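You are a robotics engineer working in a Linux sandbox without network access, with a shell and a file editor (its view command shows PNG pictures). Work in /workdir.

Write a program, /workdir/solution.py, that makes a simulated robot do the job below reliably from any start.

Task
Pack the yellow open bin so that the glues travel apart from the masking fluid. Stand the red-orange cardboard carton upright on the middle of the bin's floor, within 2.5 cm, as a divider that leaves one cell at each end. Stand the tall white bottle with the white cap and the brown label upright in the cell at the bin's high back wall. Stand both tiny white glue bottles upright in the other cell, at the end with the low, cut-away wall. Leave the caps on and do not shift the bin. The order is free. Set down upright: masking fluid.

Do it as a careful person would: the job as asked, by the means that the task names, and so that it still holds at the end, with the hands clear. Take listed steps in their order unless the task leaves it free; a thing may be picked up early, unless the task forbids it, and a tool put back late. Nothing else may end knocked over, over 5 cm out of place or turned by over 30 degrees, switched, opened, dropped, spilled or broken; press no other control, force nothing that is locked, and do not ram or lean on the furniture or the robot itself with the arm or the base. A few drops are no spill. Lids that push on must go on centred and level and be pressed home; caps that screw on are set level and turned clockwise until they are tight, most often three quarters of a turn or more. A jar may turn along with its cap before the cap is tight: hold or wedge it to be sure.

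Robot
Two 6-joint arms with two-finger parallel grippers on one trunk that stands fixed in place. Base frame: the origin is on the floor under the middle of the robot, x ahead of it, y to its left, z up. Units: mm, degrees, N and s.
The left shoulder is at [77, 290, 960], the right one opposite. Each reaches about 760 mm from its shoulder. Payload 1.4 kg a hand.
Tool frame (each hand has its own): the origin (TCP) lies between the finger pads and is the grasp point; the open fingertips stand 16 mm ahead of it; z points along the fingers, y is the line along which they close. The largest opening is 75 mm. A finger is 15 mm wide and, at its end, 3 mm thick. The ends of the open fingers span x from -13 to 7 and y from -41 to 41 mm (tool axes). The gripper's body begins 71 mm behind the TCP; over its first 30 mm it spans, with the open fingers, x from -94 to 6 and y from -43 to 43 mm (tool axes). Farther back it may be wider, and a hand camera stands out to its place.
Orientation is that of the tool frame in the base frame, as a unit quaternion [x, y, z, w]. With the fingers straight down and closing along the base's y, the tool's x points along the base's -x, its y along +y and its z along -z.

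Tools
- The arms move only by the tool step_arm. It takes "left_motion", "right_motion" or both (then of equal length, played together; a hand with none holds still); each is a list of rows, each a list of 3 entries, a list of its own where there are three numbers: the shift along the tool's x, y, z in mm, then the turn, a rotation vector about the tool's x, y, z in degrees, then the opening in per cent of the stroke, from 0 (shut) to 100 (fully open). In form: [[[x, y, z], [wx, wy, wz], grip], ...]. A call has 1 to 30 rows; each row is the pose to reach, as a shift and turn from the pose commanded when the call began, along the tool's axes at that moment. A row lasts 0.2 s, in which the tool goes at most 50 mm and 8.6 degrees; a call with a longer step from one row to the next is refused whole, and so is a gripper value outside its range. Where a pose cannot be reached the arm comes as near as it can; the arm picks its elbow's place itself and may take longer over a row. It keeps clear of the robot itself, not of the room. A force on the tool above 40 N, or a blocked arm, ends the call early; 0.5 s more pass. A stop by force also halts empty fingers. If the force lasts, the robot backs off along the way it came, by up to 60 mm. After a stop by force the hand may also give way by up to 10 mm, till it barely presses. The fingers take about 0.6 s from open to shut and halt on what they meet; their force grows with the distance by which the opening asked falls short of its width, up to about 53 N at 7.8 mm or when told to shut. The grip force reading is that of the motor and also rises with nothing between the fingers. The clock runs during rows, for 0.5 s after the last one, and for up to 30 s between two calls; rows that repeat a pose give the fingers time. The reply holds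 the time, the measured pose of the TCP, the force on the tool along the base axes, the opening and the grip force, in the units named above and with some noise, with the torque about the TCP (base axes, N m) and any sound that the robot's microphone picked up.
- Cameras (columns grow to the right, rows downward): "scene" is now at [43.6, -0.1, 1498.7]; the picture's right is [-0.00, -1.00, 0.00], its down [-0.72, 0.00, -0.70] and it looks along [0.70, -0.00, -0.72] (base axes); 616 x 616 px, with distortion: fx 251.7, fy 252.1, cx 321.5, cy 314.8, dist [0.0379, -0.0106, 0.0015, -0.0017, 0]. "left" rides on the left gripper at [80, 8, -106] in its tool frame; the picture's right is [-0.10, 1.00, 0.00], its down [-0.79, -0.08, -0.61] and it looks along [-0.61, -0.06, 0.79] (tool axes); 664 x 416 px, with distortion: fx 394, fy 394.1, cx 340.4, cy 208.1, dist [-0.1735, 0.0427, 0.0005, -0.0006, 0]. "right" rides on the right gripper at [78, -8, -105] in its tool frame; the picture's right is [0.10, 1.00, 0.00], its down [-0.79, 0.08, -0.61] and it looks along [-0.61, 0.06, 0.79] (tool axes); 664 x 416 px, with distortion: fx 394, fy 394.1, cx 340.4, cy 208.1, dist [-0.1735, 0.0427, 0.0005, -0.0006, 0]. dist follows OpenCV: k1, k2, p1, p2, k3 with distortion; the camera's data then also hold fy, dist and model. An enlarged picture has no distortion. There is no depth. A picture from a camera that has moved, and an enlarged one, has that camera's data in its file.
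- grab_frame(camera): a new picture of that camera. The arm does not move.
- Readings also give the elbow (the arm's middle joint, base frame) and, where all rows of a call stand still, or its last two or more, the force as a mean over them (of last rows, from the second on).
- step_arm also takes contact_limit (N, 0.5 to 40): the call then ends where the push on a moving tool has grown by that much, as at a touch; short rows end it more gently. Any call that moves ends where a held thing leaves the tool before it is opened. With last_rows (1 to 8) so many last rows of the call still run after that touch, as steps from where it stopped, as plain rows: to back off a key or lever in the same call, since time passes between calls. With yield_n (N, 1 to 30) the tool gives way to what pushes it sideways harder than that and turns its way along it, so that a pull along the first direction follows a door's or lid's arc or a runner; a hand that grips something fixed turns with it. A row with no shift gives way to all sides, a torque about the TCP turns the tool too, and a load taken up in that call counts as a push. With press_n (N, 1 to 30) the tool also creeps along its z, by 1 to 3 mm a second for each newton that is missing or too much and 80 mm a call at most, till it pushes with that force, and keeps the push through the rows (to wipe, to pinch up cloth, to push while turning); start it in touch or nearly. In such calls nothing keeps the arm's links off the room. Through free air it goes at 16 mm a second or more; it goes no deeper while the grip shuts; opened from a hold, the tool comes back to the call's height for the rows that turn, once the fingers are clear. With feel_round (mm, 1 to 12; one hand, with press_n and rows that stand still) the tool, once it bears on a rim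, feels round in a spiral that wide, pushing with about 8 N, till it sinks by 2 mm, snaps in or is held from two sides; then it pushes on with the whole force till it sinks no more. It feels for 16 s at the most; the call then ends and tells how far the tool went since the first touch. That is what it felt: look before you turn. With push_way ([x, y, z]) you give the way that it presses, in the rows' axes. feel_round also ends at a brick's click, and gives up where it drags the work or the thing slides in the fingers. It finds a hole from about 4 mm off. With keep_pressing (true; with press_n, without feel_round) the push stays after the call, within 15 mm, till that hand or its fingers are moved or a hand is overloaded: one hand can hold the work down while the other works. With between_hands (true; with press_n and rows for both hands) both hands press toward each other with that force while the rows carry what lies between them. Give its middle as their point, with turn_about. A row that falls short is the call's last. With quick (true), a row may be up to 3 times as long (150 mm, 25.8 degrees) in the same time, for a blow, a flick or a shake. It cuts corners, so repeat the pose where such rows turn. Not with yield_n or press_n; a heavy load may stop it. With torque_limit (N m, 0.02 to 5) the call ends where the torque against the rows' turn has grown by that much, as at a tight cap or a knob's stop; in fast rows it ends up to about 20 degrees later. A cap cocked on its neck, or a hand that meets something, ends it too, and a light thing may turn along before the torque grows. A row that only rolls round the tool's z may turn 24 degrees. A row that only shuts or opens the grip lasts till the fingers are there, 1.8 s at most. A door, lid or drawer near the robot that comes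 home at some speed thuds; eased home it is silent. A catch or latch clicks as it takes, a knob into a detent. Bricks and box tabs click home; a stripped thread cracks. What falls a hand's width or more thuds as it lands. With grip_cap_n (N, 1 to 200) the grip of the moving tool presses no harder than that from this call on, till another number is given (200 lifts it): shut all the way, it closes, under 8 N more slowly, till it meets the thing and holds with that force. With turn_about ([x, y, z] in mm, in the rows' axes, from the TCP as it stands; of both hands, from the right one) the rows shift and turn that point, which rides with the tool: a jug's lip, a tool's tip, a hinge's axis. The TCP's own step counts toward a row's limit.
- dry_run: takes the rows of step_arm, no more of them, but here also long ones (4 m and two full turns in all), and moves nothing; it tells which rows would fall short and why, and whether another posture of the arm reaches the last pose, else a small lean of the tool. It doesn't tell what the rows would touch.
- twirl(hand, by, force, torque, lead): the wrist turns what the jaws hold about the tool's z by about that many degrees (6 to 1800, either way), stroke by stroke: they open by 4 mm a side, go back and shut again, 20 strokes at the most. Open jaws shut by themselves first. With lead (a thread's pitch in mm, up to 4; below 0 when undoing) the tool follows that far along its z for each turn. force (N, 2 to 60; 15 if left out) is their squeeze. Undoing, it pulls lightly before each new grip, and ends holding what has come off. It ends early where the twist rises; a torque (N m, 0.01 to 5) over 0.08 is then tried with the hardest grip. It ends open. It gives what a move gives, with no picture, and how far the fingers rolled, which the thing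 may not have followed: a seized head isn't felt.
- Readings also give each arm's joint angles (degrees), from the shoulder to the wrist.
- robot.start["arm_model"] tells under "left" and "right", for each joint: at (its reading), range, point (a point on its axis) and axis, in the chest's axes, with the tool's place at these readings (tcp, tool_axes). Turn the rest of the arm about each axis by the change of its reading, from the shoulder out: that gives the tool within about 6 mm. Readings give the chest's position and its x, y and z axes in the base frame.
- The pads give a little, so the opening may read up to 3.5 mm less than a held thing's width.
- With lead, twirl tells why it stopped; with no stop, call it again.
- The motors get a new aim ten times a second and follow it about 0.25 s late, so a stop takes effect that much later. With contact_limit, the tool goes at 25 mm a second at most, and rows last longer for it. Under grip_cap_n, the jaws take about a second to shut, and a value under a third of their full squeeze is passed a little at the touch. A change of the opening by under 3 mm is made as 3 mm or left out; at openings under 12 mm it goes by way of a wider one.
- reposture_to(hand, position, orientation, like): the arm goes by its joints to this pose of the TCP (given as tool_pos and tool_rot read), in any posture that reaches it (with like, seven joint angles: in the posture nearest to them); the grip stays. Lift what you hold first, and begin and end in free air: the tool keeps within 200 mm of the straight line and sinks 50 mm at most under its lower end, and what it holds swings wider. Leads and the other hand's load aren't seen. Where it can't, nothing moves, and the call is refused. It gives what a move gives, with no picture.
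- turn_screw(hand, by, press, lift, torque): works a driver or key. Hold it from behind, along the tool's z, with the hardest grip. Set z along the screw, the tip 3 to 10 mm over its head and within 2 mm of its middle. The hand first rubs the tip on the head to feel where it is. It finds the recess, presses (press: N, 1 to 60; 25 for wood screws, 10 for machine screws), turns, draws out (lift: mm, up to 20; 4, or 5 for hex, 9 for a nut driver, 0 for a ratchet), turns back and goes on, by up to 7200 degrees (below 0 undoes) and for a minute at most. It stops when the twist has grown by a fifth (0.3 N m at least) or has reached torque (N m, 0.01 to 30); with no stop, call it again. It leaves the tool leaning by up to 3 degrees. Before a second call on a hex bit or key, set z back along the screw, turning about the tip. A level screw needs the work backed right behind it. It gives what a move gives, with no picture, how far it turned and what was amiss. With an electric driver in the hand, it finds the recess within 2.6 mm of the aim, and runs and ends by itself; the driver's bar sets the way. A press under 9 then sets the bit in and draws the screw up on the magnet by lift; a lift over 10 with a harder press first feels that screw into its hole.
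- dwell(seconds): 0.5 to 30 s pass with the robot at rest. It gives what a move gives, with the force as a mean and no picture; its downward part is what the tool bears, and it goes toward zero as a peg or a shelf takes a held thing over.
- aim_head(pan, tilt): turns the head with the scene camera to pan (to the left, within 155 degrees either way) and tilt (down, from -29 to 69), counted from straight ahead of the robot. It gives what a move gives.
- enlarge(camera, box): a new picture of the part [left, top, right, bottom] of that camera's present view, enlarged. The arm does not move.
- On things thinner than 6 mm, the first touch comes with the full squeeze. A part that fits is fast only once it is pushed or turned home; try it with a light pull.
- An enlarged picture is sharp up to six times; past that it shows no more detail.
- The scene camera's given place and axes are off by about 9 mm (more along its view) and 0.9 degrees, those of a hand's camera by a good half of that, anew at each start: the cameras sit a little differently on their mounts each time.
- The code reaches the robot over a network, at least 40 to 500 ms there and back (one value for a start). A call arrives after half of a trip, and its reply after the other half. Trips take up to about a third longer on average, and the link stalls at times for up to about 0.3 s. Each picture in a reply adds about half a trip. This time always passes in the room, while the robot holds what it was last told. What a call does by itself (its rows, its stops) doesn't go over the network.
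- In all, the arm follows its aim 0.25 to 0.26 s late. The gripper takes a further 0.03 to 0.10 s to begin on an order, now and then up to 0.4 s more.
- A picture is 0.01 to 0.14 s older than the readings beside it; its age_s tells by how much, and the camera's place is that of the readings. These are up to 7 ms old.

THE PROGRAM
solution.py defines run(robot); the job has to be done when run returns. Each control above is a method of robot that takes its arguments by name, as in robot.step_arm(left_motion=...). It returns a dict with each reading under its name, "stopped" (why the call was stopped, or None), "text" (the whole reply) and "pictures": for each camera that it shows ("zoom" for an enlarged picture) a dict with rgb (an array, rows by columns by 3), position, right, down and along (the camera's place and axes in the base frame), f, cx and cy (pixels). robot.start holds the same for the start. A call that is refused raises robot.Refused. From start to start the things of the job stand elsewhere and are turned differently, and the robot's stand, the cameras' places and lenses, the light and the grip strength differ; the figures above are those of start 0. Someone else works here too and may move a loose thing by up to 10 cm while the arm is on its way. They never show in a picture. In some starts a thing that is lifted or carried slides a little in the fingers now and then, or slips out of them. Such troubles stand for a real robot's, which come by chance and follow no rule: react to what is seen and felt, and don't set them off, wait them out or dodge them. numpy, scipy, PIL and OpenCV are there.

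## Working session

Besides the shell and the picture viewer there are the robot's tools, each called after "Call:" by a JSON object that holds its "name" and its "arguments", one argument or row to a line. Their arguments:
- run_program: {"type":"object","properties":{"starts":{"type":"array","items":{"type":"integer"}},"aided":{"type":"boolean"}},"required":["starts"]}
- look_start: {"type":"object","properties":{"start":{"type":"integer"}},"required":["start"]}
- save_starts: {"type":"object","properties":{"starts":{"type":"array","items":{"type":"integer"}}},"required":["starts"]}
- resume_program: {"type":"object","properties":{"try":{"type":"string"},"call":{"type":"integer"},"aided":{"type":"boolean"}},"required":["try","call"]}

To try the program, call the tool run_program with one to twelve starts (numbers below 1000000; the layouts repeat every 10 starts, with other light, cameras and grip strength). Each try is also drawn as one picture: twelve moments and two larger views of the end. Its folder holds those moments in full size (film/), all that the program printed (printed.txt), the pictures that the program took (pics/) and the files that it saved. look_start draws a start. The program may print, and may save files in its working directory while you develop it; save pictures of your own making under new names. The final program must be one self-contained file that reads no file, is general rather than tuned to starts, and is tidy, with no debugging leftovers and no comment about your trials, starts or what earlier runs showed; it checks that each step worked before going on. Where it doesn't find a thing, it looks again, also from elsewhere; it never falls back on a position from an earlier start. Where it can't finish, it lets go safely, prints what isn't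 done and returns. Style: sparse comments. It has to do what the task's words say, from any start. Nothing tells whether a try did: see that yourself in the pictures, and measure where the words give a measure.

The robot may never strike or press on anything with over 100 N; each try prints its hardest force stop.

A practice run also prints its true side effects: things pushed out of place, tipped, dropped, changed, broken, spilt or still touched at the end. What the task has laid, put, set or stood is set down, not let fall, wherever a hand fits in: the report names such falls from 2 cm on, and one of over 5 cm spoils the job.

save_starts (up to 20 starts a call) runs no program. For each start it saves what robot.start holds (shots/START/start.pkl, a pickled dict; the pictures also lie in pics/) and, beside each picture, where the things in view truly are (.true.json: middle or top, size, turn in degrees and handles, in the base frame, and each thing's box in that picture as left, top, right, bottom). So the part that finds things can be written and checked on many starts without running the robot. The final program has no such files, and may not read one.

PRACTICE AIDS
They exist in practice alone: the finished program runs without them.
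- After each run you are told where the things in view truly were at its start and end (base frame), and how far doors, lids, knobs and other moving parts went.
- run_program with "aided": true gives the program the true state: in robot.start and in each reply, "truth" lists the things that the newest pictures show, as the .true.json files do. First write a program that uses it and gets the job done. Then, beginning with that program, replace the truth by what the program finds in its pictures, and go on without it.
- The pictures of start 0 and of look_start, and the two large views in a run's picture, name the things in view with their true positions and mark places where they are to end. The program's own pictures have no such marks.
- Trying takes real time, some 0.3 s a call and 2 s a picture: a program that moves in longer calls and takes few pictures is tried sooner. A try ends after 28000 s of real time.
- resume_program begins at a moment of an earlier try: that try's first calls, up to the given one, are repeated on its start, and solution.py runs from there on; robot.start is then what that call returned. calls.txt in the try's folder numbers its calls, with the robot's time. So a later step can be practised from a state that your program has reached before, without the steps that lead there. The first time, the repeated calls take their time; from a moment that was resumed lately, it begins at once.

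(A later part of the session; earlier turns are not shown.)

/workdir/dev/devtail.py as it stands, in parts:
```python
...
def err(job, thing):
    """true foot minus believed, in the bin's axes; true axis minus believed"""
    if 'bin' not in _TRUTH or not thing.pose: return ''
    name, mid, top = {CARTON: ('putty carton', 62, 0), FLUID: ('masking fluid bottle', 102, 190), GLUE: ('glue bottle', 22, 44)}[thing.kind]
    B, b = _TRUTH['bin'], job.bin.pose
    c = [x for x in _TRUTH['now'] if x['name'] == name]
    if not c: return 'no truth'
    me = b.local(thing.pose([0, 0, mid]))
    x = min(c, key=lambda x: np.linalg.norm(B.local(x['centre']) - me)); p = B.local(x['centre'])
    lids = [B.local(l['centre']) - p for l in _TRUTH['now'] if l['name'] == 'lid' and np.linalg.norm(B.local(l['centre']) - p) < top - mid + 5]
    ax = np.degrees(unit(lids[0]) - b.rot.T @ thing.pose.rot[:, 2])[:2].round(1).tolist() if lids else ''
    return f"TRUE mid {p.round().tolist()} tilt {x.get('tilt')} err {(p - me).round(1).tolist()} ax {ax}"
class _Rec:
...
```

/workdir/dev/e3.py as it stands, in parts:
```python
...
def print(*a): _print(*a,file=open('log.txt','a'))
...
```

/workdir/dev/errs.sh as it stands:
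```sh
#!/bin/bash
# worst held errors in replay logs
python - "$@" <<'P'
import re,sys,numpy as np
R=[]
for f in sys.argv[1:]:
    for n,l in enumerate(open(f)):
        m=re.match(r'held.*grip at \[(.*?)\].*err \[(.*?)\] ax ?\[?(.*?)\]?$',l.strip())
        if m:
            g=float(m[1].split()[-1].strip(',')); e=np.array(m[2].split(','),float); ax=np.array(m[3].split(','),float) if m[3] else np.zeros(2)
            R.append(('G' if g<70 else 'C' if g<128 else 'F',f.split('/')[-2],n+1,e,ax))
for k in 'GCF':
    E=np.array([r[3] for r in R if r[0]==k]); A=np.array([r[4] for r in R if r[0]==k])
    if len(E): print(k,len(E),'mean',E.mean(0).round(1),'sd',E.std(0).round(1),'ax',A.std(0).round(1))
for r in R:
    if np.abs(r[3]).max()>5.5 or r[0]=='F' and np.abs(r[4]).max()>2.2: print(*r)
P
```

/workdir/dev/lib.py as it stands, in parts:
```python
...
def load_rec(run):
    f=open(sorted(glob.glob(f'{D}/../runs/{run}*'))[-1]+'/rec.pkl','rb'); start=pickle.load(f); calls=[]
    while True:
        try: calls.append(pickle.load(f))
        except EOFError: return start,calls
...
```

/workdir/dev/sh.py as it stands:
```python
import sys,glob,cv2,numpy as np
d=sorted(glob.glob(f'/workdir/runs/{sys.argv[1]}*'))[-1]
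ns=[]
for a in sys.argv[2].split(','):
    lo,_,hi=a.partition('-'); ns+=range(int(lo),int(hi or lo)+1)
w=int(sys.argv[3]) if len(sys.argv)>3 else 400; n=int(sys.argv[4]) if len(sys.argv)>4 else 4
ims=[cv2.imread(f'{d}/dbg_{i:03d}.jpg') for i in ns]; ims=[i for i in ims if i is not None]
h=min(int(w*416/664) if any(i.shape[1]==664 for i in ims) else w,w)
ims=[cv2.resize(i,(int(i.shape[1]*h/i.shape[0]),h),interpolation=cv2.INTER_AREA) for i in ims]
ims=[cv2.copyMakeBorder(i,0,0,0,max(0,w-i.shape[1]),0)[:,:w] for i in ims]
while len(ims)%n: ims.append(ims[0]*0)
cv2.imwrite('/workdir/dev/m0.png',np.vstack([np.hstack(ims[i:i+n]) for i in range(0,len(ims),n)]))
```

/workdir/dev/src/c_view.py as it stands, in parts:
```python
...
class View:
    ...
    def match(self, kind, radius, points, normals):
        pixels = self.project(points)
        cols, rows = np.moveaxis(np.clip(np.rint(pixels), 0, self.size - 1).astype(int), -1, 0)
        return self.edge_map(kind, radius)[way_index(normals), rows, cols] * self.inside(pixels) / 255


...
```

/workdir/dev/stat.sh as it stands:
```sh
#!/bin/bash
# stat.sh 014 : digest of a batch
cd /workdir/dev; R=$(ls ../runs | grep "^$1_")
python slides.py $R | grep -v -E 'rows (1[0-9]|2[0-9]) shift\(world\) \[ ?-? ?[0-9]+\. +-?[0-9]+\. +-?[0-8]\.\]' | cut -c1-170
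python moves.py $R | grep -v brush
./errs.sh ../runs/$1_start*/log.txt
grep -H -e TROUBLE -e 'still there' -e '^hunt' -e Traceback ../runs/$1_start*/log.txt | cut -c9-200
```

Call:
{"name": "run_program", "arguments": {
  "starts": [20,21,22,23,24,25,26,27],
  "aided": true
}}

```text
start 20: the program ran to its end; ended at 240 s after 150 calls; force stops 0; side effects: none; picture: runs/014_start20/film.png
truly, at the start (base frame, mm): putty carton middle [429.0, -310.0, 802.0], turned -17.0 degrees; parts bin top [440.0, -50.0, 744.0], turned 180.0 degrees; masking fluid bottle middle [533.0, -225.0, 842.0], turned -96.0 degrees; glue bottle middle [408.0, 124.0, 762.0], turned -90.0 degrees; glue bottle middle [434.0, 184.0, 762.0], turned -90.0 degrees; lid middle [408.0, 124.0, 784.0], turned -90.0 degrees; lid middle [434.0, 184.0, 784.0], turned -90.0 degrees; parts bin middle [440.0, -50.0, 802.0], turned 180.0 degrees; cool button middle [523.0, 94.0, 770.0], slid to -0.0 (shut 0.0, open 3.0); preheat button middle [526.0, 118.0, 770.0], slid to -0.0 (shut 0.0, open 3.0); print button middle [528.0, 142.0, 770.0], slid to -0.0 (shut 0.0, open 3.0); hex driver middle [485.0, 264.0, 750.0], turned 54.0 degrees; print head middle [647.0, 181.0, 1011.0], slid to -0.0 (shut -90.0, open 30.0); light bar switch middle [562.0, 304.0, 765.0], turned to 12.0 degrees (shut -12.0, open 12.0); left rear truck wheel middle [404.0, 419.0, 793.0], turned to 0.0 degrees (shut 0.0, open 360.0); lid middle [533.0, -225.0, 930.0], turned -96.0 degrees
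truly, at the end (base frame, mm): putty carton middle [440.0, -45.0, 806.0], turned 0.0 degrees; masking fluid bottle middle [446.0, -114.0, 846.0], turned -46.0 degrees; glue bottle middle [425.0, 35.0, 766.0], turned 172.0 degrees; glue bottle middle [446.0, 5.0, 766.0], turned -172.0 degrees; left rear truck wheel middle [404.0, 419.0, 793.0], turned to 0.0 degrees (shut 0.0, open 360.0); truck body shell middle [500.0, 567.0, 892.0], turned -90.0 degrees; battery pack middle [478.0, 560.0, 834.0], turned -90.0 degrees; lid middle [446.0, -114.0, 934.0], turned -46.0 degrees; truck power switch middle [557.0, 538.0, 837.0], turned to -12.0 degrees (shut -12.0, open 12.0); model truck middle [500.0, 591.0, 834.0], turned -90.0 degrees; hex driver middle [485.0, 264.0, 750.0], turned 54.0 degrees
truly, parts that move: cool button slides from 0 (shut) to 3 (open) mm: -0 at the start, -0 to -0 on the way, -0 at the end; preheat button slides from 0 (shut) to 3 (open) mm: -0 at the start, -0 to -0 on the way, -0 at the end; print button slides from 0 (shut) to 3 (open) mm: -0 at the start, -0 to -0 on the way, -0 at the end; print head slides from -90 (shut) to 30 (open) mm: -0 at the start, -0 to -0 on the way, -0 at the end; light bar switch turns from -12 (shut) to 12 (open) degrees: 12 at the start, 12 to 12 on the way, 12 at the end; left rear truck wheel turns from 0 (shut) to 360 (open) degrees: 0 at the start, 0 to 0 on the way, 0 at the end; long nose pliers handle turns from -4 (shut) to 24 (open) degrees: 0 at the start, 0 to 0 on the way, 0 at the end; truck power switch turns from -12 (shut) to 12 (open) degrees: -12 at the start, -12 to -12 on the way, -12 at the end
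the bin is packed

start 21: the program ran to its end; ended at 276 s after 165 calls; force stops 0; side effects: none; picture: runs/014_start21/film.png
truly, at the start (base frame, mm): putty carton middle [433.0, -232.0, 802.0], turned -117.0 degrees; parts bin top [440.0, -50.0, 744.0], turned 180.0 degrees; masking fluid bottle middle [557.0, -257.0, 842.0], turned 89.0 degrees; glue bottle middle [408.0, 124.0, 762.0], turned -90.0 degrees; glue bottle middle [434.0, 184.0, 762.0], turned -90.0 degrees; lid middle [557.0, -257.0, 930.0], turned 89.0 degrees; parts bin middle [440.0, -50.0, 802.0], turned 180.0 degrees; lid middle [408.0, 124.0, 784.0], turned -90.0 degrees; cordless drill middle [675.0, -201.0, 870.0], turned -123.0 degrees; drill trigger middle [687.0, -183.0, 888.0], slid to -0.0 (shut 0.0, open 8.0); cool button middle [523.0, 94.0, 770.0], slid to -0.0 (shut 0.0, open 3.0); preheat button middle [526.0, 118.0, 770.0], slid to -0.0 (shut 0.0, open 3.0); print button middle [528.0, 142.0, 770.0], slid to -0.0 (shut 0.0, open 3.0); hex driver middle [485.0, 264.0, 750.0], turned 54.0 degrees; drill battery middle [685.0, -185.0, 762.0], turned -123.0 degrees; drill chuck middle [728.0, -118.0, 927.0], turned to -0.0 degrees (shut 0.0, open 360.0)
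truly, at the end (base frame, mm): putty carton middle [439.0, -44.0, 806.0], turned -180.0 degrees; masking fluid bottle middle [439.0, -112.0, 846.0], turned 156.0 degrees; glue bottle middle [427.0, 38.0, 766.0], turned 171.0 degrees; glue bottle middle [444.0, 8.0, 766.0], turned -172.0 degrees; left rear truck wheel middle [404.0, 419.0, 793.0], turned to 0.0 degrees (shut 0.0, open 360.0); truck body shell middle [500.0, 567.0, 892.0], turned -90.0 degrees; battery pack middle [478.0, 560.0, 834.0], turned -90.0 degrees; long nose pliers middle [426.0, 483.0, 744.0], turned -90.0 degrees; lid middle [439.0, -112.0, 934.0], turned 156.0 degrees; truck power switch middle [557.0, 538.0, 837.0], turned to -12.0 degrees (shut -12.0, open 12.0); model truck middle [500.0, 591.0, 834.0], turned -90.0 degrees; hex driver middle [485.0, 264.0, 750.0], turned 54.0 degrees; right rear truck wheel middle [596.0, 419.0, 793.0], turned to 0.0 degrees (shut 0.0, open 360.0)
truly, parts that move: drill trigger slides from 0 (shut) to 8 (open) mm: -0 at the start, -0 to -0 on the way, -0 at the end; cool button slides from 0 (shut) to 3 (open) mm: -0 at the start, -0 to -0 on the way, -0 at the end; preheat button slides from 0 (shut) to 3 (open) mm: -0 at the start, -0 to -0 on the way, -0 at the end; print button slides from 0 (shut) to 3 (open) mm: -0 at the start, -0 to -0 on the way, -0 at the end; drill chuck turns from 0 (shut) to 360 (open) degrees: -0 at the start, -0 to -0 on the way, -0 at the end; left rear truck wheel turns from 0 (shut) to 360 (open) degrees: 0 at the start, 0 to 0 on the way, 0 at the end; right rear truck wheel turns from 0 (shut) to 360 (open) degrees: 0 at the start, 0 to 0 on the way, 0 at the end; print head slides from -90 (shut) to 30 (open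) mm: -0 at the start, -0 to -0 on the way, -0 at the end
the bin is packed

start 22: the program ran to its end; ended at 222 s after 165 calls; force stops 0; side effects: none; picture: runs/014_start22/film.png
truly, at the start (base frame, mm): putty carton middle [403.0, -349.0, 802.0], turned -119.0 degrees; parts bin top [390.0, -50.0, 744.0], turned 180.0 degrees; masking fluid bottle middle [516.0, -155.0, 842.0], turned -90.0 degrees; glue bottle middle [358.0, 124.0, 762.0], turned -90.0 degrees; glue bottle middle [384.0, 184.0, 762.0], turned -90.0 degrees; lid middle [358.0, 124.0, 784.0], turned -90.0 degrees; lid middle [516.0, -155.0, 930.0], turned -90.0 degrees; lid middle [384.0, 184.0, 784.0], turned -90.0 degrees; parts bin middle [390.0, -50.0, 802.0], turned 180.0 degrees; cool button middle [473.0, 94.0, 770.0], slid to -0.0 (shut 0.0, open 3.0); preheat button middle [476.0, 118.0, 770.0], slid to -0.0 (shut 0.0, open 3.0); print button middle [478.0, 142.0, 770.0], slid to -0.0 (shut 0.0, open 3.0); hex driver middle [435.0, 264.0, 750.0], turned 54.0 degrees; cordless drill middle [625.0, -201.0, 870.0], turned -123.0 degrees; print head middle [597.0, 181.0, 1011.0], slid to -0.0 (shut -90.0, open 30.0); drill trigger middle [637.0, -183.0, 888.0], slid to -0.0 (shut 0.0, open 8.0)
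truly, at the end (base frame, mm): putty carton middle [391.0, -45.0, 806.0], turned -91.0 degrees; masking fluid bottle middle [394.0, -112.0, 846.0], turned -48.0 degrees; glue bottle middle [372.0, 37.0, 766.0], turned 169.0 degrees; glue bottle middle [399.0, 6.0, 766.0], turned -168.0 degrees; truck body shell middle [450.0, 567.0, 892.0], turned -90.0 degrees; left rear truck wheel middle [354.0, 419.0, 793.0], turned to 0.0 degrees (shut 0.0, open 360.0); battery pack middle [428.0, 560.0, 834.0], turned -90.0 degrees; truck power switch middle [507.0, 538.0, 837.0], turned to -12.0 degrees (shut -12.0, open 12.0); long nose pliers middle [376.0, 483.0, 744.0], turned -90.0 degrees; lid middle [394.0, -112.0, 934.0], turned -48.0 degrees; model truck middle [450.0, 591.0, 834.0], turned -90.0 degrees; print head middle [597.0, 181.0, 1011.0], slid to -0.0 (shut -90.0, open 30.0); right rear truck wheel middle [546.0, 419.0, 793.0], turned to 0.0 degrees (shut 0.0, open 360.0); hex driver middle [435.0, 264.0, 750.0], turned 54.0 degrees; fine paint brush middle [492.0, 436.0, 743.0], turned -120.0 degrees; printer gantry middle [657.0, 242.0, 1022.0], slid to -0.0 (shut -158.0, open 60.0)
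truly, parts that move: cool button slides from 0 (shut) to 3 (open) mm: -0 at the start, -0 to -0 on the way, -0 at the end; preheat button slides from 0 (shut) to 3 (open) mm: -0 at the start, -0 to -0 on the way, -0 at the end; print button slides from 0 (shut) to 3 (open) mm: -0 at the start, -0 to -0 on the way, -0 at the end; print head slides from -90 (shut) to 30 (open) mm: -0 at the start, -0 to -0 on the way, -0 at the end; drill trigger slides from 0 (shut) to 8 (open) mm: -0 at the start, -0 to -0 on the way, -0 at the end; drill chuck turns from 0 (shut) to 360 (open) degrees: -0 at the start, -0 to -0 on the way, -0 at the end; left rear truck wheel turns from 0 (shut) to 360 (open) degrees: 0 at the start, 0 to 0 on the way, 0 at the end; long nose pliers handle turns from -4 (shut) to 24 (open) degrees: 0 at the start, 0 to 0 on the way, 0 at the end
the bin is packed

start 23: the program ran to its end; ended at 239 s after 157 calls; force stops 0; side effects: none; picture: runs/014_start23/film.png
truly, at the start (base frame, mm): putty carton middle [496.0, -180.0, 802.0], turned 17.0 degrees; parts bin top [432.0, 76.0, 744.0], turned -180.0 degrees; masking fluid bottle middle [566.0, -55.0, 842.0], turned -90.0 degrees; glue bottle middle [408.0, 224.0, 762.0], turned -90.0 degrees; glue bottle middle [434.0, 284.0, 762.0], turned -90.0 degrees; lid middle [408.0, 224.0, 784.0], turned -90.0 degrees; lid middle [434.0, 284.0, 784.0], turned -90.0 degrees; parts bin middle [432.0, 76.0, 802.0], turned -180.0 degrees; cool button middle [523.0, 194.0, 770.0], slid to -0.0 (shut 0.0, open 3.0); preheat button middle [526.0, 218.0, 770.0], slid to -0.0 (shut 0.0, open 3.0); print button middle [528.0, 242.0, 770.0], slid to -0.0 (shut 0.0, open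 3.0); hex driver middle [485.0, 364.0, 750.0], turned 54.0 degrees; print head middle [647.0, 281.0, 1011.0], slid to -0.0 (shut -90.0, open 30.0); needle file middle [571.0, 58.0, 745.0], turned 96.0 degrees; lid middle [566.0, -55.0, 930.0], turned -90.0 degrees; pleated test print middle [688.0, 262.0, 913.0], turned -89.0 degrees
truly, at the end (base frame, mm): putty carton middle [432.0, 83.0, 806.0], turned 1.0 degrees; masking fluid bottle middle [438.0, 16.0, 846.0], turned -31.0 degrees; glue bottle middle [416.0, 162.0, 766.0], turned 91.0 degrees; glue bottle middle [443.0, 135.0, 766.0], turned -172.0 degrees; left rear truck wheel middle [404.0, 519.0, 793.0], turned to 0.0 degrees (shut 0.0, open 360.0); truck body shell middle [500.0, 667.0, 892.0], turned -90.0 degrees; hex driver middle [486.0, 363.0, 750.0], turned 54.0 degrees; long nose pliers middle [426.0, 583.0, 744.0], turned -90.0 degrees; battery pack middle [478.0, 660.0, 834.0], turned -90.0 degrees; print head middle [647.0, 281.0, 1011.0], slid to -0.0 (shut -90.0, open 30.0); lid middle [416.0, 162.0, 788.0], turned 91.0 degrees; truck power switch middle [557.0, 638.0, 837.0], turned to -12.0 degrees (shut -12.0, open 12.0); light bar switch middle [562.0, 404.0, 765.0], turned to 12.0 degrees (shut -12.0, open 12.0); printer gantry middle [707.0, 342.0, 1022.0], slid to -0.0 (shut -158.0, open 60.0)
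truly, parts that move: cool button slides from 0 (shut) to 3 (open) mm: -0 at the start, -0 to -0 on the way, -0 at the end; preheat button slides from 0 (shut) to 3 (open) mm: -0 at the start, -0 to -0 on the way, -0 at the end; print button slides from 0 (shut) to 3 (open) mm: -0 at the start, -0 to -0 on the way, -0 at the end; print head slides from -90 (shut) to 30 (open) mm: -0 at the start, -0 to -0 on the way, -0 at the end; left rear truck wheel turns from 0 (shut) to 360 (open) degrees: 0 at the start, 0 to 0 on the way, 0 at the end; long nose pliers handle turns from -4 (shut) to 24 (open) degrees: 0 at the start, 0 to 0 on the way, 0 at the end; light bar switch turns from -12 (shut) to 12 (open) degrees: 12 at the start, 12 to 12 on the way, 12 at the end; printer gantry slides from -158 (shut) to 60 (open) mm: -0 at the start, -0 to -0 on the way, -0 at the end
the bin is packed

start 24: the program ran to its end; ended at 206 s after 152 calls; force stops 0; side effects: none; picture: runs/014_start24/film.png
truly, at the start (base frame, mm): putty carton middle [517.0, -239.0, 802.0], turned -105.0 degrees; parts bin top [440.0, 0.0, 744.0], turned 180.0 degrees; masking fluid bottle middle [559.0, -123.0, 842.0], turned -2.0 degrees; glue bottle middle [408.0, 174.0, 762.0], turned -90.0 degrees; glue bottle middle [434.0, 234.0, 762.0], turned -90.0 degrees; lid middle [408.0, 174.0, 784.0], turned -90.0 degrees; lid middle [434.0, 234.0, 784.0], turned -90.0 degrees; hex driver middle [485.0, 314.0, 750.0], turned 54.0 degrees; print button middle [528.0, 192.0, 770.0], slid to -0.0 (shut 0.0, open 3.0); preheat button middle [526.0, 168.0, 770.0], slid to -0.0 (shut 0.0, open 3.0); cool button middle [523.0, 144.0, 770.0], slid to -0.0 (shut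 0.0, open 3.0); printer power switch middle [535.0, 106.0, 765.0], turned to 12.0 degrees (shut -12.0, open 12.0); parts bin middle [440.0, 0.0, 802.0], turned 180.0 degrees; print head middle [647.0, 231.0, 1011.0], slid to -0.0 (shut -90.0, open 30.0); left rear truck wheel middle [404.0, 469.0, 793.0], turned to 0.0 degrees (shut 0.0, open 360.0); pleated test print middle [688.0, 212.0, 913.0], turned -89.0 degrees
truly, at the end (base frame, mm): putty carton middle [437.0, 5.0, 806.0], turned -90.0 degrees; masking fluid bottle middle [444.0, -64.0, 846.0], turned 48.0 degrees; glue bottle middle [428.0, 87.0, 766.0], turned 171.0 degrees; glue bottle middle [451.0, 56.0, 766.0], turned -173.0 degrees; left rear truck wheel middle [404.0, 469.0, 793.0], turned to 0.0 degrees (shut 0.0, open 360.0); truck body shell middle [500.0, 617.0, 892.0], turned -90.0 degrees; battery pack middle [478.0, 610.0, 834.0], turned -90.0 degrees; long nose pliers middle [426.0, 533.0, 744.0], turned -90.0 degrees; hex driver middle [485.0, 314.0, 750.0], turned 54.0 degrees; truck power switch middle [557.0, 588.0, 837.0], turned to -12.0 degrees (shut -12.0, open 12.0); lid middle [444.0, -64.0, 934.0], turned 48.0 degrees; print head middle [647.0, 231.0, 1011.0], slid to -0.0 (shut -90.0, open 30.0); model truck middle [500.0, 641.0, 834.0], turned -90.0 degrees
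truly, parts that move: print button slides from 0 (shut) to 3 (open) mm: -0 at the start, -0 to -0 on the way, -0 at the end; preheat button slides from 0 (shut) to 3 (open) mm: -0 at the start, -0 to -0 on the way, -0 at the end; cool button slides from 0 (shut) to 3 (open) mm: -0 at the start, -0 to -0 on the way, -0 at the end; printer power switch turns from -12 (shut) to 12 (open) degrees: 12 at the start, 12 to 12 on the way, 12 at the end; print head slides from -90 (shut) to 30 (open) mm: -0 at the start, -0 to -0 on the way, -0 at the end; left rear truck wheel turns from 0 (shut) to 360 (open) degrees: 0 at the start, 0 to 0 on the way, 0 at the end; right rear truck wheel turns from 0 (shut) to 360 (open) degrees: 0 at the start, 0 to 0 on the way, 0 at the end; truck power switch turns from -12 (shut) to 12 (open) degrees: -12 at the start, -12 to -12 on the way, -12 at the end
the bin is packed

start 25: the program ran to its end; ended at 268 s after 160 calls; force stops 0; side effects: none; picture: runs/014_start25/film.png
truly, at the start (base frame, mm): putty carton middle [489.0, -226.0, 802.0], turned -1.0 degrees; masking fluid bottle middle [606.0, -214.0, 842.0], turned 156.0 degrees; glue bottle middle [458.0, 174.0, 762.0], turned -90.0 degrees; glue bottle middle [484.0, 234.0, 762.0], turned -90.0 degrees; lid middle [458.0, 174.0, 784.0], turned -90.0 degrees; lid middle [484.0, 234.0, 784.0], turned -90.0 degrees; parts bin middle [476.0, -4.0, 802.0], turned -178.0 degrees; hex driver middle [535.0, 314.0, 750.0], turned 54.0 degrees; cool button middle [573.0, 144.0, 770.0], slid to -0.0 (shut 0.0, open 3.0); preheat button middle [576.0, 168.0, 770.0], slid to -0.0 (shut 0.0, open 3.0); print button middle [578.0, 192.0, 770.0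], slid to -0.0 (shut 0.0, open 3.0); printer power switch middle [585.0, 106.0, 765.0], turned to 12.0 degrees (shut -12.0, open 12.0); left rear truck wheel middle [454.0, 469.0, 793.0], turned to 0.0 degrees (shut 0.0, open 360.0); print head middle [697.0, 231.0, 1011.0], slid to -0.0 (shut -90.0, open 30.0); pleated test print middle [738.0, 212.0, 913.0], turned -89.0 degrees; print bed middle [730.0, 216.0, 826.0], slid to 0.0 (shut -30.0, open 110.0)
truly, at the end (base frame, mm): putty carton middle [474.0, -2.0, 806.0], turned 2.0 degrees; masking fluid bottle middle [481.0, -68.0, 846.0], turned -121.0 degrees; glue bottle middle [460.0, 81.0, 766.0], turned 172.0 degrees; glue bottle middle [481.0, 51.0, 766.0], turned -164.0 degrees; left rear truck wheel middle [454.0, 469.0, 793.0], turned to 0.0 degrees (shut 0.0, open 360.0); truck body shell middle [550.0, 617.0, 892.0], turned -90.0 degrees; battery pack middle [528.0, 610.0, 834.0], turned -90.0 degrees; long nose pliers middle [476.0, 533.0, 744.0], turned -90.0 degrees; lid middle [481.0, -68.0, 934.0], turned -121.0 degrees; hex driver middle [535.0, 314.0, 750.0], turned 54.0 degrees; truck power switch middle [607.0, 588.0, 837.0], turned to -12.0 degrees (shut -12.0, open 12.0)
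truly, parts that move: cool button slides from 0 (shut) to 3 (open) mm: -0 at the start, -0 to -0 on the way, -0 at the end; preheat button slides from 0 (shut) to 3 (open) mm: -0 at the start, -0 to -0 on the way, -0 at the end; print button slides from 0 (shut) to 3 (open) mm: -0 at the start, -0 to -0 on the way, -0 at the end; printer power switch turns from -12 (shut) to 12 (open) degrees: 12 at the start, 12 to 12 on the way, 12 at the end; left rear truck wheel turns from 0 (shut) to 360 (open) degrees: 0 at the start, 0 to 0 on the way, 0 at the end; print head slides from -90 (shut) to 30 (open) mm: -0 at the start, -0 to -0 on the way, -0 at the end; print bed slides from -30 (shut) to 110 (open) mm: 0 at the start, 0 to 0 on the way, 0 at the end; truck power switch turns from -12 (shut) to 12 (open) degrees: -12 at the start, -12 to -12 on the way, -12 at the end
the bin is packed

start 26: the program ran to its end; ended at 281 s after 154 calls; force stops 0; side effects: none; picture: runs/014_start26/film.png
truly, at the start (base frame, mm): putty carton middle [459.0, -228.0, 802.0], turned -4.0 degrees; parts bin top [440.0, 50.0, 744.0], turned -180.0 degrees; masking fluid bottle middle [532.0, -123.0, 842.0], turned 176.0 degrees; glue bottle middle [408.0, 224.0, 762.0], turned -90.0 degrees; glue bottle middle [434.0, 284.0, 762.0], turned -90.0 degrees; lid middle [532.0, -123.0, 930.0], turned 176.0 degrees; parts bin middle [440.0, 50.0, 802.0], turned -180.0 degrees; lid middle [408.0, 224.0, 784.0], turned -90.0 degrees; lid middle [434.0, 284.0, 784.0], turned -90.0 degrees; cool button middle [523.0, 194.0, 770.0], slid to -0.0 (shut 0.0, open 3.0); preheat button middle [526.0, 218.0, 770.0], slid to -0.0 (shut 0.0, open 3.0); cordless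 drill middle [675.0, -100.0, 870.0], turned -123.0 degrees; print button middle [528.0, 242.0, 770.0], slid to -0.0 (shut 0.0, open 3.0); hex driver middle [485.0, 364.0, 750.0], turned 54.0 degrees; print head middle [647.0, 281.0, 1011.0], slid to -0.0 (shut -90.0, open 30.0); drill battery middle [685.0, -85.0, 762.0], turned -123.0 degrees
truly, at the end (base frame, mm): putty carton middle [436.0, 54.0, 806.0], turned 0.0 degrees; masking fluid bottle middle [444.0, -11.0, 846.0], turned -132.0 degrees; glue bottle middle [427.0, 138.0, 766.0], turned 179.0 degrees; glue bottle middle [453.0, 106.0, 766.0], turned -171.0 degrees; left rear truck wheel middle [404.0, 519.0, 793.0], turned to 0.0 degrees (shut 0.0, open 360.0); truck body shell middle [500.0, 667.0, 892.0], turned -90.0 degrees; print head middle [647.0, 281.0, 1011.0], slid to -0.0 (shut -90.0, open 30.0); hex driver middle [485.0, 364.0, 750.0], turned 54.0 degrees; long nose pliers middle [426.0, 583.0, 744.0], turned -90.0 degrees; battery pack middle [478.0, 660.0, 834.0], turned -90.0 degrees; lid middle [427.0, 138.0, 788.0], turned 179.0 degrees; light bar switch middle [562.0, 404.0, 765.0], turned to 12.0 degrees (shut -12.0, open 12.0); printer gantry middle [707.0, 342.0, 1022.0], slid to -0.0 (shut -158.0, open 60.0)
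truly, parts that move: cool button slides from 0 (shut) to 3 (open) mm: -0 at the start, -0 to -0 on the way, -0 at the end; preheat button slides from 0 (shut) to 3 (open) mm: -0 at the start, -0 to -0 on the way, -0 at the end; print button slides from 0 (shut) to 3 (open) mm: -0 at the start, -0 to -0 on the way, -0 at the end; print head slides from -90 (shut) to 30 (open) mm: -0 at the start, -0 to -0 on the way, -0 at the end; left rear truck wheel turns from 0 (shut) to 360 (open) degrees: 0 at the start, 0 to 0 on the way, 0 at the end; long nose pliers handle turns from -4 (shut) to 24 (open) degrees: 0 at the start, 0 to 0 on the way, 0 at the end; light bar switch turns from -12 (shut) to 12 (open) degrees: 12 at the start, 12 to 12 on the way, 12 at the end; printer gantry slides from -158 (shut) to 60 (open) mm: -0 at the start, -0 to -0 on the way, -0 at the end
the bin is packed

start 27: the program ran to its end; ended at 274 s after 192 calls; force stops 0; side effects: none; picture: runs/014_start27/film.png
truly, at the start (base frame, mm): putty carton middle [470.0, -345.0, 802.0], turned 110.0 degrees; parts bin top [440.0, -50.0, 744.0], turned 180.0 degrees; masking fluid bottle middle [550.0, -215.0, 842.0], turned 95.0 degrees; glue bottle middle [408.0, 124.0, 762.0], turned -90.0 degrees; glue bottle middle [434.0, 184.0, 762.0], turned -90.0 degrees; lid middle [408.0, 124.0, 784.0], turned -90.0 degrees; lid middle [434.0, 184.0, 784.0], turned -90.0 degrees; parts bin middle [440.0, -50.0, 802.0], turned 180.0 degrees; cool button middle [523.0, 94.0, 770.0], slid to -0.0 (shut 0.0, open 3.0); preheat button middle [526.0, 118.0, 770.0], slid to -0.0 (shut 0.0, open 3.0); print button middle [528.0, 142.0, 770.0], slid to -0.0 (shut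 0.0, open 3.0); hex driver middle [485.0, 264.0, 750.0], turned 54.0 degrees; print head middle [647.0, 181.0, 1011.0], slid to -0.0 (shut -90.0, open 30.0); lid middle [550.0, -215.0, 930.0], turned 95.0 degrees; light bar switch middle [562.0, 304.0, 765.0], turned to 12.0 degrees (shut -12.0, open 12.0); pleated test print middle [688.0, 162.0, 913.0], turned -89.0 degrees
truly, at the end (base frame, mm): putty carton middle [442.0, -46.0, 806.0], turned 90.0 degrees; masking fluid bottle middle [444.0, -111.0, 846.0], turned 169.0 degrees; glue bottle middle [449.0, 8.0, 766.0], turned -169.0 degrees; truck body shell middle [500.0, 567.0, 892.0], turned -90.0 degrees; left rear truck wheel middle [404.0, 419.0, 793.0], turned to 0.0 degrees (shut 0.0, open 360.0); battery pack middle [478.0, 560.0, 834.0], turned -90.0 degrees; lid middle [444.0, -111.0, 934.0], turned 169.0 degrees; long nose pliers middle [426.0, 483.0, 744.0], turned -90.0 degrees; truck power switch middle [557.0, 538.0, 837.0], turned to -12.0 degrees (shut -12.0, open 12.0); model truck middle [500.0, 591.0, 834.0], turned -90.0 degrees; hex driver middle [485.0, 264.0, 750.0], turned 54.0 degrees; right rear truck wheel middle [596.0, 419.0, 793.0], turned to 0.0 degrees (shut 0.0, open 360.0); fine paint brush middle [542.0, 436.0, 743.0], turned -120.0 degrees; fine paint brush middle [552.0, 408.0, 743.0], turned -119.0 degrees; print head middle [647.0, 181.0, 1011.0], slid to -0.0 (shut -90.0, open 30.0); light bar switch middle [562.0, 304.0, 765.0], turned to 12.0 degrees (shut -12.0, open 12.0)
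truly, parts that move: cool button slides from 0 (shut) to 3 (open) mm: -0 at the start, -0 to -0 on the way, -0 at the end; preheat button slides from 0 (shut) to 3 (open) mm: -0 at the start, -0 to -0 on the way, -0 at the end; print button slides from 0 (shut) to 3 (open) mm: -0 at the start, -0 to -0 on the way, -0 at the end; print head slides from -90 (shut) to 30 (open) mm: -0 at the start, -0 to -0 on the way, -0 at the end; light bar switch turns from -12 (shut) to 12 (open) degrees: 12 at the start, 12 to 12 on the way, 12 at the end; left rear truck wheel turns from 0 (shut) to 360 (open) degrees: 0 at the start, 0 to 0 on the way, 0 at the end; truck power switch turns from -12 (shut) to 12 (open) degrees: -12 at the start, -12 to -12 on the way, -12 at the end; right rear truck wheel turns from 0 (shut) to 360 (open) degrees: 0 at the start, 0 to 0 on the way, 0 at the end
the bin is packed
```

```bash
cd /workdir/dev; ./stat.sh 014; grep -c '^held' ../runs/014_*/log.txt
```

```text
014_start25 138 masking fluid bottle rows 16 shift(world) [-1. -6. 10.] tool [-7.  1. -9.] tilt 1 2 foot 177.0 w 55.2
G 83 mean [0.8 0.8 1.4] sd [1. 1. 1.] ax [1.1 1.1]
C 50 mean [ 0.8  2.6 -0. ] sd [1.5 1.5 1.2] ax [0. 0.]
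F 47 mean [-0.1  0.3 -1.5] sd [1.  1.1 1.4] ax [0.3 0.4]
014_start27/log.txt:hunt masking fluid [(0.66, [543.0, -226.0, 740.0]), (0.65, [545.0, -225.0, 740.0]), (0.65, [549.0, -225.0, 740.0]), (0.4, [678.0, -14.0, 740.0]), (0.38, [566.0, -224.0, 740
../runs/014_start20/log.txt:21
../runs/014_start21/log.txt:26
../runs/014_start22/log.txt:24
../runs/014_start23/log.txt:20
../runs/014_start24/log.txt:20
../runs/014_start25/log.txt:24
../runs/014_start26/log.txt:23
../runs/014_start27/log.txt:22
```

View /workdir/runs/014_start27/film.png

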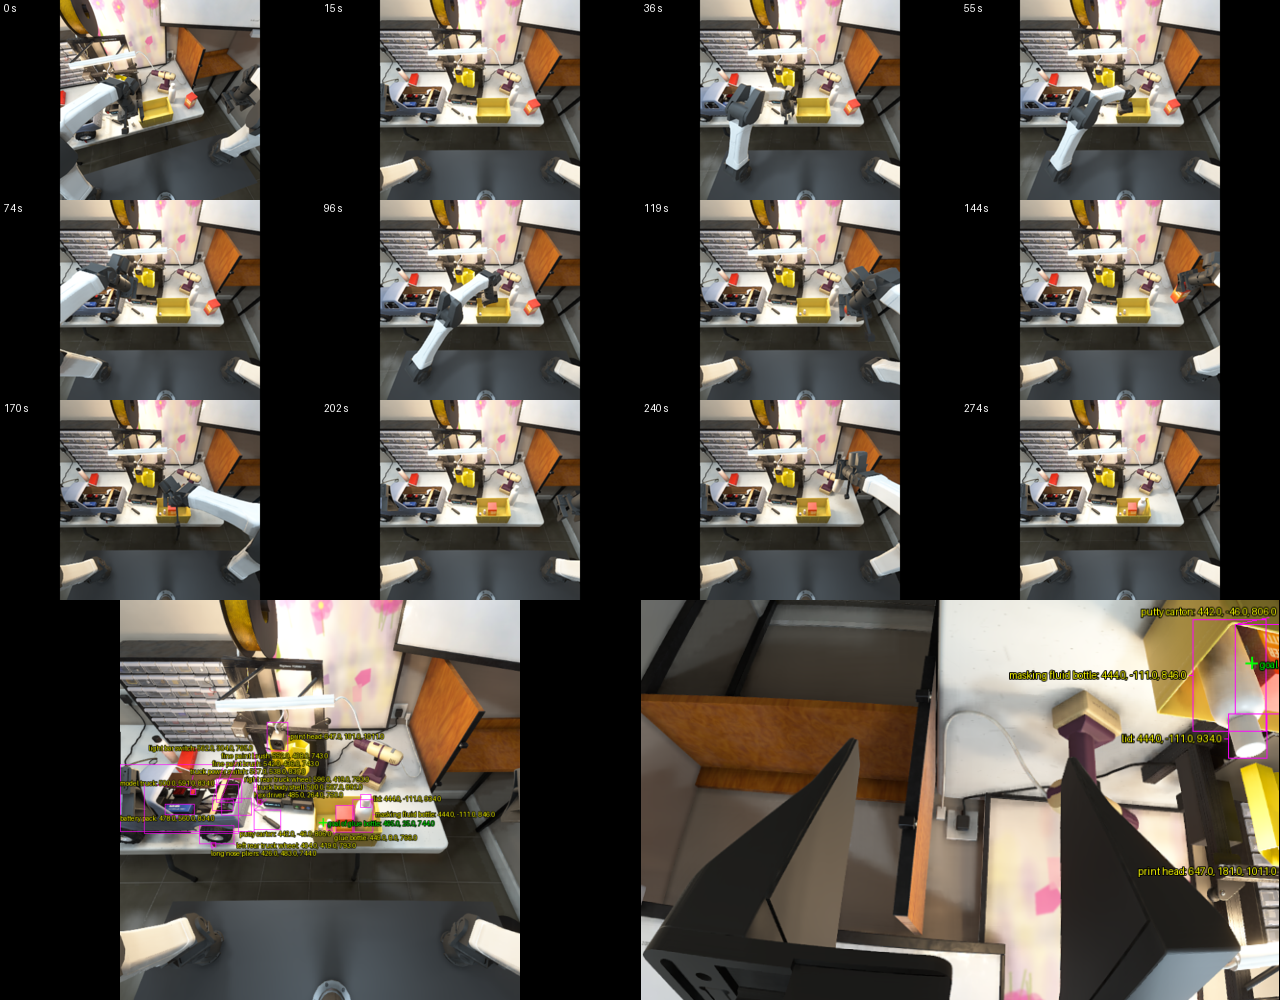

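```bash
cd /workdir/dev; grep -h -e '^search mask' -e '^recheck mask' ../runs/014_start27/log.txt | cut -c1-160; grep -h -e '^search' ../runs/014_start2[0-6]/log.txt | sed 's/search \([a-z ]*\) \[(\([0-9.]*\),.*/\1 \2/' | sort | uniq -c | awk '{printf "%s %s %s; ",$2,$3,$4}'; python sh.py 014_start27 1,3 700 2
```

```text
search masking fluid [(0.53, [547.0, -226.0, 740.0]), (0.4, [546.0, -226.0, 740.0]), (0.39, [560.0, -232.0, 740.0])]
search masking fluid [(0.54, [547.0, -226.0, 740.0]), (0.41, [560.0, -232.0, 740.0]), (0.41, [546.0, -226.0, 740.0])]
search masking fluid [(0.53, [547.0, -226.0, 740.0]), (0.41, [547.0, -226.0, 740.0]), (0.4, [560.0, -232.0, 740.0])]
search masking fluid [(0.52, [547.0, -226.0, 740.0]), (0.41, [560.0, -232.0, 740.0]), (0.39, [546.0, -226.0, 740.0])]
search masking fluid [(0.73, [543.0, -226.0, 740.0]), (0.69, [549.0, -225.0, 740.0]), (0.64, [545.0, -225.0, 740.0]), (0.57, [566.0, -224.0, 740.0])]
recheck masking fluid [ 442.3 -121.2  744. ] [ 6.3 -0.   0. ] 0.61 [0.83]
carton 0.72 ; carton 0.84 ; carton 0.87 ; carton 0.88 ; carton 0.89 ; first glue 0.74; first glue 0.75; first glue 0.76; first glue 0.78; first glue 0.79; first glue 0.8; masking fluid 0.76; masking fluid 0.77; masking fluid 0.78; masking fluid 0.81; second glue 0.71; second glue 0.72; second glue 0.75; second glue 0.76; second glue 0.77; second glue 0.78; 
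```

View /workdir/dev/m0.png

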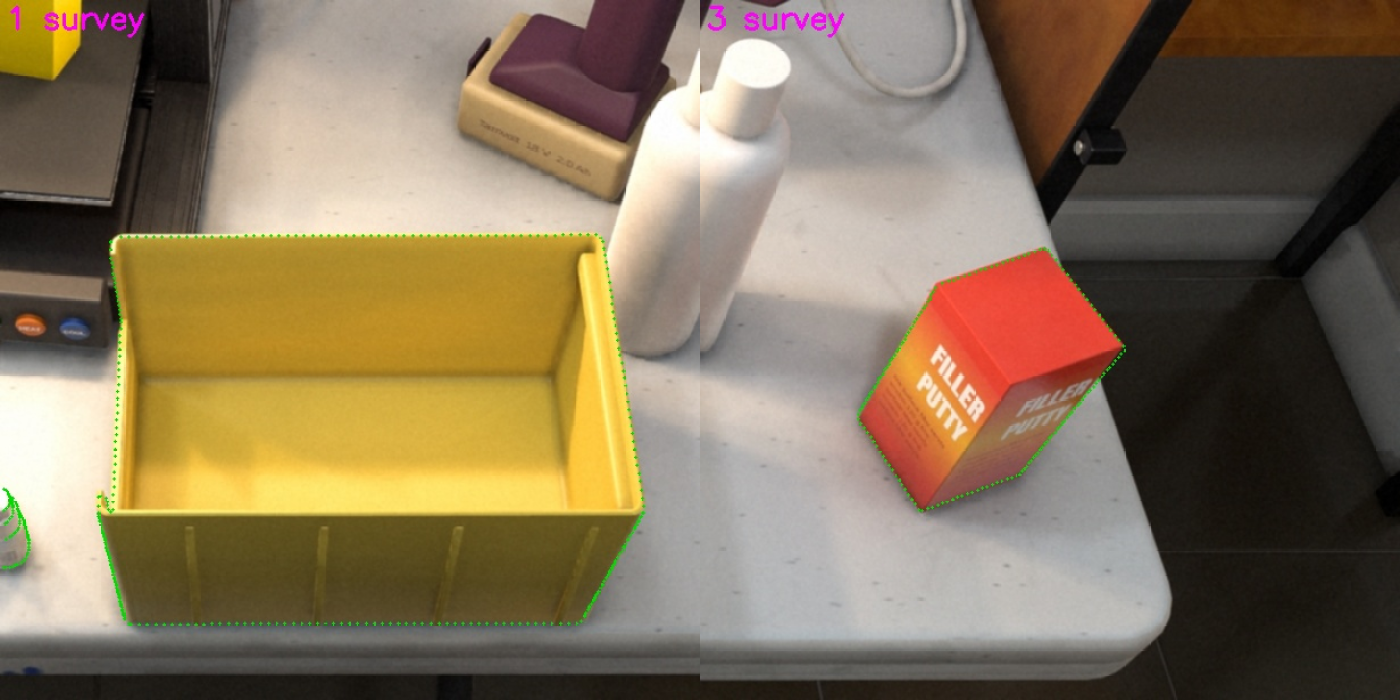

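```bash
cd /workdir/dev; python - <<'P'
from lib import *
st,calls=load_rec('012_start16')
for i in range(129,146):
    n,kw,o=calls[i]; T=o.get('truth') or []; T=T.get('things',[]) if isinstance(T,dict) else T
    f=[(t['centre'],t.get('tilt'),t.get('yaw')) for t in T if t['name']=='masking fluid bottle']
    print(i,n,len(kw.get('right_motion',[])),o.get('clock'),o.get('right_tool_pos'),o.get('right_width'),o.get('right_finger_force'),f)
print(calls[136][2]['text'][:900])
P
grep -n -A14 'held thing left' ../runs/012_start16/log.txt | cut -c1-170
```

```text
129 step_arm 1 235.5 [473.3, -142.6, 913.2] 74.5 0.1 [([532.0, -123.0, 842.0], 0, 176.0)]
130 step_arm 1 236.6 [472.2, -144.0, 910.7] 74.5 0.1 [([532.0, -123.0, 842.0], 0, 176.0)]
131 step_arm 6 238.9 [534.3, -118.1, 879.1] 74.5 0.1 [([532.0, -123.0, 842.0], 0, 176.0)]
132 grab_frame 0 None None None None [([532.0, -123.0, 842.0], 0, 176.0)]
133 step_arm 1 241.3 [533.9, -117.0, 880.0] 74.5 0.0 [([532.0, -123.0, 842.0], 0, 176.0)]
134 step_arm 2 242.7 [533.9, -117.0, 879.5] 54.5 42.3 [([532.0, -123.0, 842.0], 0, 176.0)]
135 step_arm 6 244.8 [535.3, -117.1, 881.9] 54.3 41.5 [([533.0, -122.0, 843.0], 0, 176.0)]
136 step_arm 4 248.2 [552.7, -110.9, 966.0] 0.3 0.0 [([542.0, -118.0, 842.0], 0, 176.0)]
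137 step_arm 2 249.9 [552.7, -110.9, 966.1] 74.5 0.1 [([542.0, -118.0, 842.0], 0, 176.0)]
138 step_arm 5 251.9 [487.9, -138.3, 990.6] 74.5 0.1 [([542.0, -118.0, 842.0], 0, 176.0)]
139 step_arm 3 253.5 [486.5, -140.5, 1056.9] 74.5 0.0 [([542.0, -118.0, 842.0], 0, 176.0)]
140 step_arm 2 254.9 [461.0, -141.7, 1059.3] 74.5 0.1 [([542.0, -118.0, 842.0], 0, 176.0)]
141 step_arm 11 258.0 [282.0, -434.4, 1097.4] 74.5 0.0 [([542.0, -118.0, 842.0], 0, 176.0)]
142 enlarge 0 None None None None [([542.0, -118.0, 842.0], 0, 176.0)]
143 enlarge 0 None None None None [([542.0, -118.0, 842.0], 0, 176.0)]
144 enlarge 0 None None None None [([542.0, -118.0, 842.0], 0, 176.0)]
145 step_arm 11 266.2 [379.3, -116.1, 1025.8] 74.5 0.0 [([542.0, -118.0, 842.0], 0, 176.0)]
clock: 248.2
left_tool_pos: [293.7, 393.7, 1095.2]
left_tool_rot: [0.031, 0.971, -0.005, 0.237]
left_contact_force: [-0.2, -0.2, 1.1]
left_ft_torque: [0.02, 0.02, 0.01]
left_width: 33.5
left_finger_force: 0.1
left_joint angles: [-26.0, -12.6, 0.0, 89.9, 78.4, 77.1, -26.8]
left_elbow: [26.0, 283.2, 1217.9]
right_tool_pos: [552.7, -110.9, 966.0]
right_tool_rot: [-0.152, 0.784, 0.104, 0.592]
right_contact_force: [0.2, 0.1, -0.5]
right_ft_torque: [-0.02, 0.02, 0.0]
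right_width: 0.3
right_finger_force: 0.0
right_joint angles: [21.1, 17.0, 0.0, 119.7, -30.6, 90.2, -1.0]
right_elbow: [151.1, -265.1, 1211.8]
right joints allow a turn about the tool's z of: [120.0, -110.0]
chest position: [0.1, -0.0, 959.9]
chest axes: [[1.0, 0.0, 0.0], [0.0, 1.0, 0.0], [0.0, 0.0, 1.0]]
head pan, tilt: [-0.1, 55.0]
stopped in row 4 (right hand): the held thing left the tool; the commanded pose is now the measured
310:right 4 to [544.5 -98.9 962. ] miss [17.8  6.3 49.2  3.1 -7.9 -0.1] F [0.2, 0.1, -0.5] w 0.3 stopped in row 4 (right hand): the held thing left the tool; the commande
311-TROUBLE the masking fluid is not in the fingers
312-right 2 to [544.5 -98.9 962.1] miss [0.0, 0.0, 0.1, 0.0, 0.0, 0.0] F [-1.0, -0.2, -0.8] w 74.5 None 249.9
313-exit 0.0 [ 0.  0. 70.  0.  0.  0.]
314-right 5 to [ 479.8 -125.6  987.5] miss [ 1.2  0.8  3.2  0.2 -0.4 -0.2] F [4.9 2.1 0.1] w 74.5 None 251.9
315-right 3 to [ 479.4 -127.4 1053.8] miss [0.87, -1.0, -0.62, 0.11, -0.04, 0.19] F [-1.7  0.  -3.2] w 74.5 None 253.5
316-right 2 to [ 453.9 -128.4 1056.5] miss [ 0.4 -2.   2.   0.1 -0.3  0.4] F [4.5 0.7 1.3] w 74.5 None 254.9
317-right 11 to [ 276.8 -419.4 1099.5] miss [-3.2  0.7 -0.2  0.1  0.7 -0.3] F [-1.7  3.  -3.4] w 74.5 None 258.0
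318-bin [429.3  67.5 740. ] 90.42 0.77
319-recheck first glue [413.9 152.1 744. ] [-0.02, 0.01, 0.0] 0.75 [0.81]
320-recheck second glue [433.8 123.8 744. ] [-0.0, -0.01, 0.0] 0.55 [1.0]
321-recheck carton [425.5  72.7 744. ] [-0.06, 0.03, 0.0] 0.59 [0.72]
322-search masking fluid [(np.float64(0.72), [535.0, -101.0, 740.0]), (np.float64(0.69), [535.0, -100.0, 740.0]), (np.float64(0.5), [565.0, -108.0, 740.0]), (np.float64(0
323-PIC 48
324-PIC 49
```

```bash
cd /workdir/dev; python - <<'P'
import re,glob,numpy as np
S=[]
for f in sorted(glob.glob('../runs/01[24]_*/log.txt')):
    for n,l in enumerate(open(f)):
        m=re.match(r'sight \[(.*?)\] ([\d.]+) \[(.*?)\]',l)
        if m: S.append((float(m[2]),float(m[3]),np.linalg.norm(np.array(m[1].replace(',',' ').split(),float)).round(1),f[8:19],n+1))
print(len(S)); print(sorted(S)[:10]); print(sorted(S,key=lambda s:-s[2])[:8]); print(sorted(S,key=lambda s:s[1])[:6])
R=[]
for f in sorted(glob.glob('../runs/014_*/log.txt')):
    for n,l in enumerate(open(f)):
        m=re.match(r'recheck ([a-z ]+) \[(.*?)\] \[(.*?)\] ([\d.]+) \[(.*?)\]',l)
        if m: R.append((float(m[4]),m[1],m[2].split()[-1],float(m[5]),f[8:19]))
print(sorted(R)[:12])
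P
grep -h '^touch' ../runs/014_*/log.txt | sed 's/TRUE mid//' | cut -c1-120 | awk 'NR%3==0'
```

```text
195
[(0.45, 0.64, np.float64(0.5), '012_start13', 41), (0.51, 0.6, np.float64(0.2), '014_start21', 199), (0.52, 0.66, np.float64(0.8), '014_start21', 206), (0.59, 1.0, np.float64(0.1), '012_start15', 37), (0.59, 1.0, np.float64(0.2), '012_start14', 100), (0.6, 1.0, np.float64(0.8), '012_start14', 28), (0.62, 1.0, np.float64(0.3), '012_start12', 110), (0.63, 0.57, np.float64(0.6), '014_start23', 39), (0.64, 0.65, np.float64(0.2), '012_start16', 298), (0.64, 1.0, np.float64(0.2), '012_start17', 112)]
[(0.8, 0.59, np.float64(2.1), '014_start27', 324), (0.69, 0.62, np.float64(1.6), '012_start14', 286), (0.84, 0.59, np.float64(1.6), '012_start15', 288), (0.81, 0.64, np.float64(1.5), '012_start16', 336), (0.86, 0.63, np.float64(1.4), '012_start17', 286), (0.78, 0.62, np.float64(1.3), '012_start18', 287), (0.81, 0.57, np.float64(1.3), '014_start20', 289), (0.93, 0.64, np.float64(1.2), '012_start15', 186)]
[(0.82, 0.44, np.float64(0.2), '012_start12', 294), (0.73, 0.44, np.float64(0.4), '014_start20', 301), (0.79, 0.44, np.float64(0.1), '014_start25', 316), (0.78, 0.44, np.float64(0.8), '014_start26', 310), (0.79, 0.44, np.float64(0.1), '014_start27', 335), (0.72, 0.45, np.float64(0.2), '012_start14', 291)]
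[(0.51, 'carton', '744.', 0.74, '014_start23'), (0.59, 'carton', '744.', 0.79, '014_start27'), (0.61, 'carton', '744.', 0.75, '014_start23'), (0.61, 'masking fluid', '744.', 0.83, '014_start27'), (0.62, 'carton', '744.', 0.71, '014_start26'), (0.62, 'masking fluid', '744.', 0.97, '014_start22'), (0.63, 'carton', '744.', 0.71, '014_start26'), (0.66, 'second glue', '744.', 1.0, '014_start22'), (0.66, 'second glue', '744.', 1.0, '014_start26'), (0.67, 'masking fluid', '744.', 0.91, '014_start21'), (0.67, 'second glue', '744.', 1.0, '014_start22'), (0.67, 'second glue', '744.', 1.0, '014_start26')]
touch [2.7 0.6 0.5] 0.26  [5.0, 0.0, 67.0] tilt 0 err [0.4, 2.4, 0.5] ax 
touch [-3.8  4.3 -1.6] 1.06  [58.0, -5.0, 26.0] tilt 1 err [-0.0, 0.5, 1.6] ax [0.9, 0.6]
touch [ 1.6  1.7 -2.2] 0.24  [87.0, 12.0, 26.0] tilt 0 err [0.4, 1.5, 2.2] ax [0.1, -0.2]
touch [2.9 4.1 0.4] 0.81  [-63.0, -2.0, 107.0] tilt 1 err [-0.3, 0.4, 0.6] ax [0.1, 1.0]
touch [1.4 1.9 1. ] 0.48  [6.0, 1.0, 67.0] tilt 0 err [0.5, 2.1, 0.0] ax 
touch [ 0.9  2.5 -2.3] 0.82  [57.0, -10.0, 26.0] tilt 0 err [0.8, -0.2, 2.3] ax [0.8, -0.3]
touch [-0.4  0.3 -3.1] 0.49  [87.0, 14.0, 26.0] tilt 1 err [1.3, 1.8, 3.1] ax [0.1, 0.5]
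touch [0.6 1.7 0.7] 0.42  [-65.0, -1.0, 106.0] tilt 1 err [0.3, -0.2, -0.7] ax [-0.2, 1.3]
touch [2.7 0.2 0.3] 0.42  [5.0, 2.0, 67.0] tilt 1 err [1.1, 4.4, 0.7] ax 
touch [ 1.2  0.6 -1.1] 0.22  [58.0, -9.0, 26.0] tilt 1 err [0.5, 1.2, 1.1] ax [2.7, 2.4]
```

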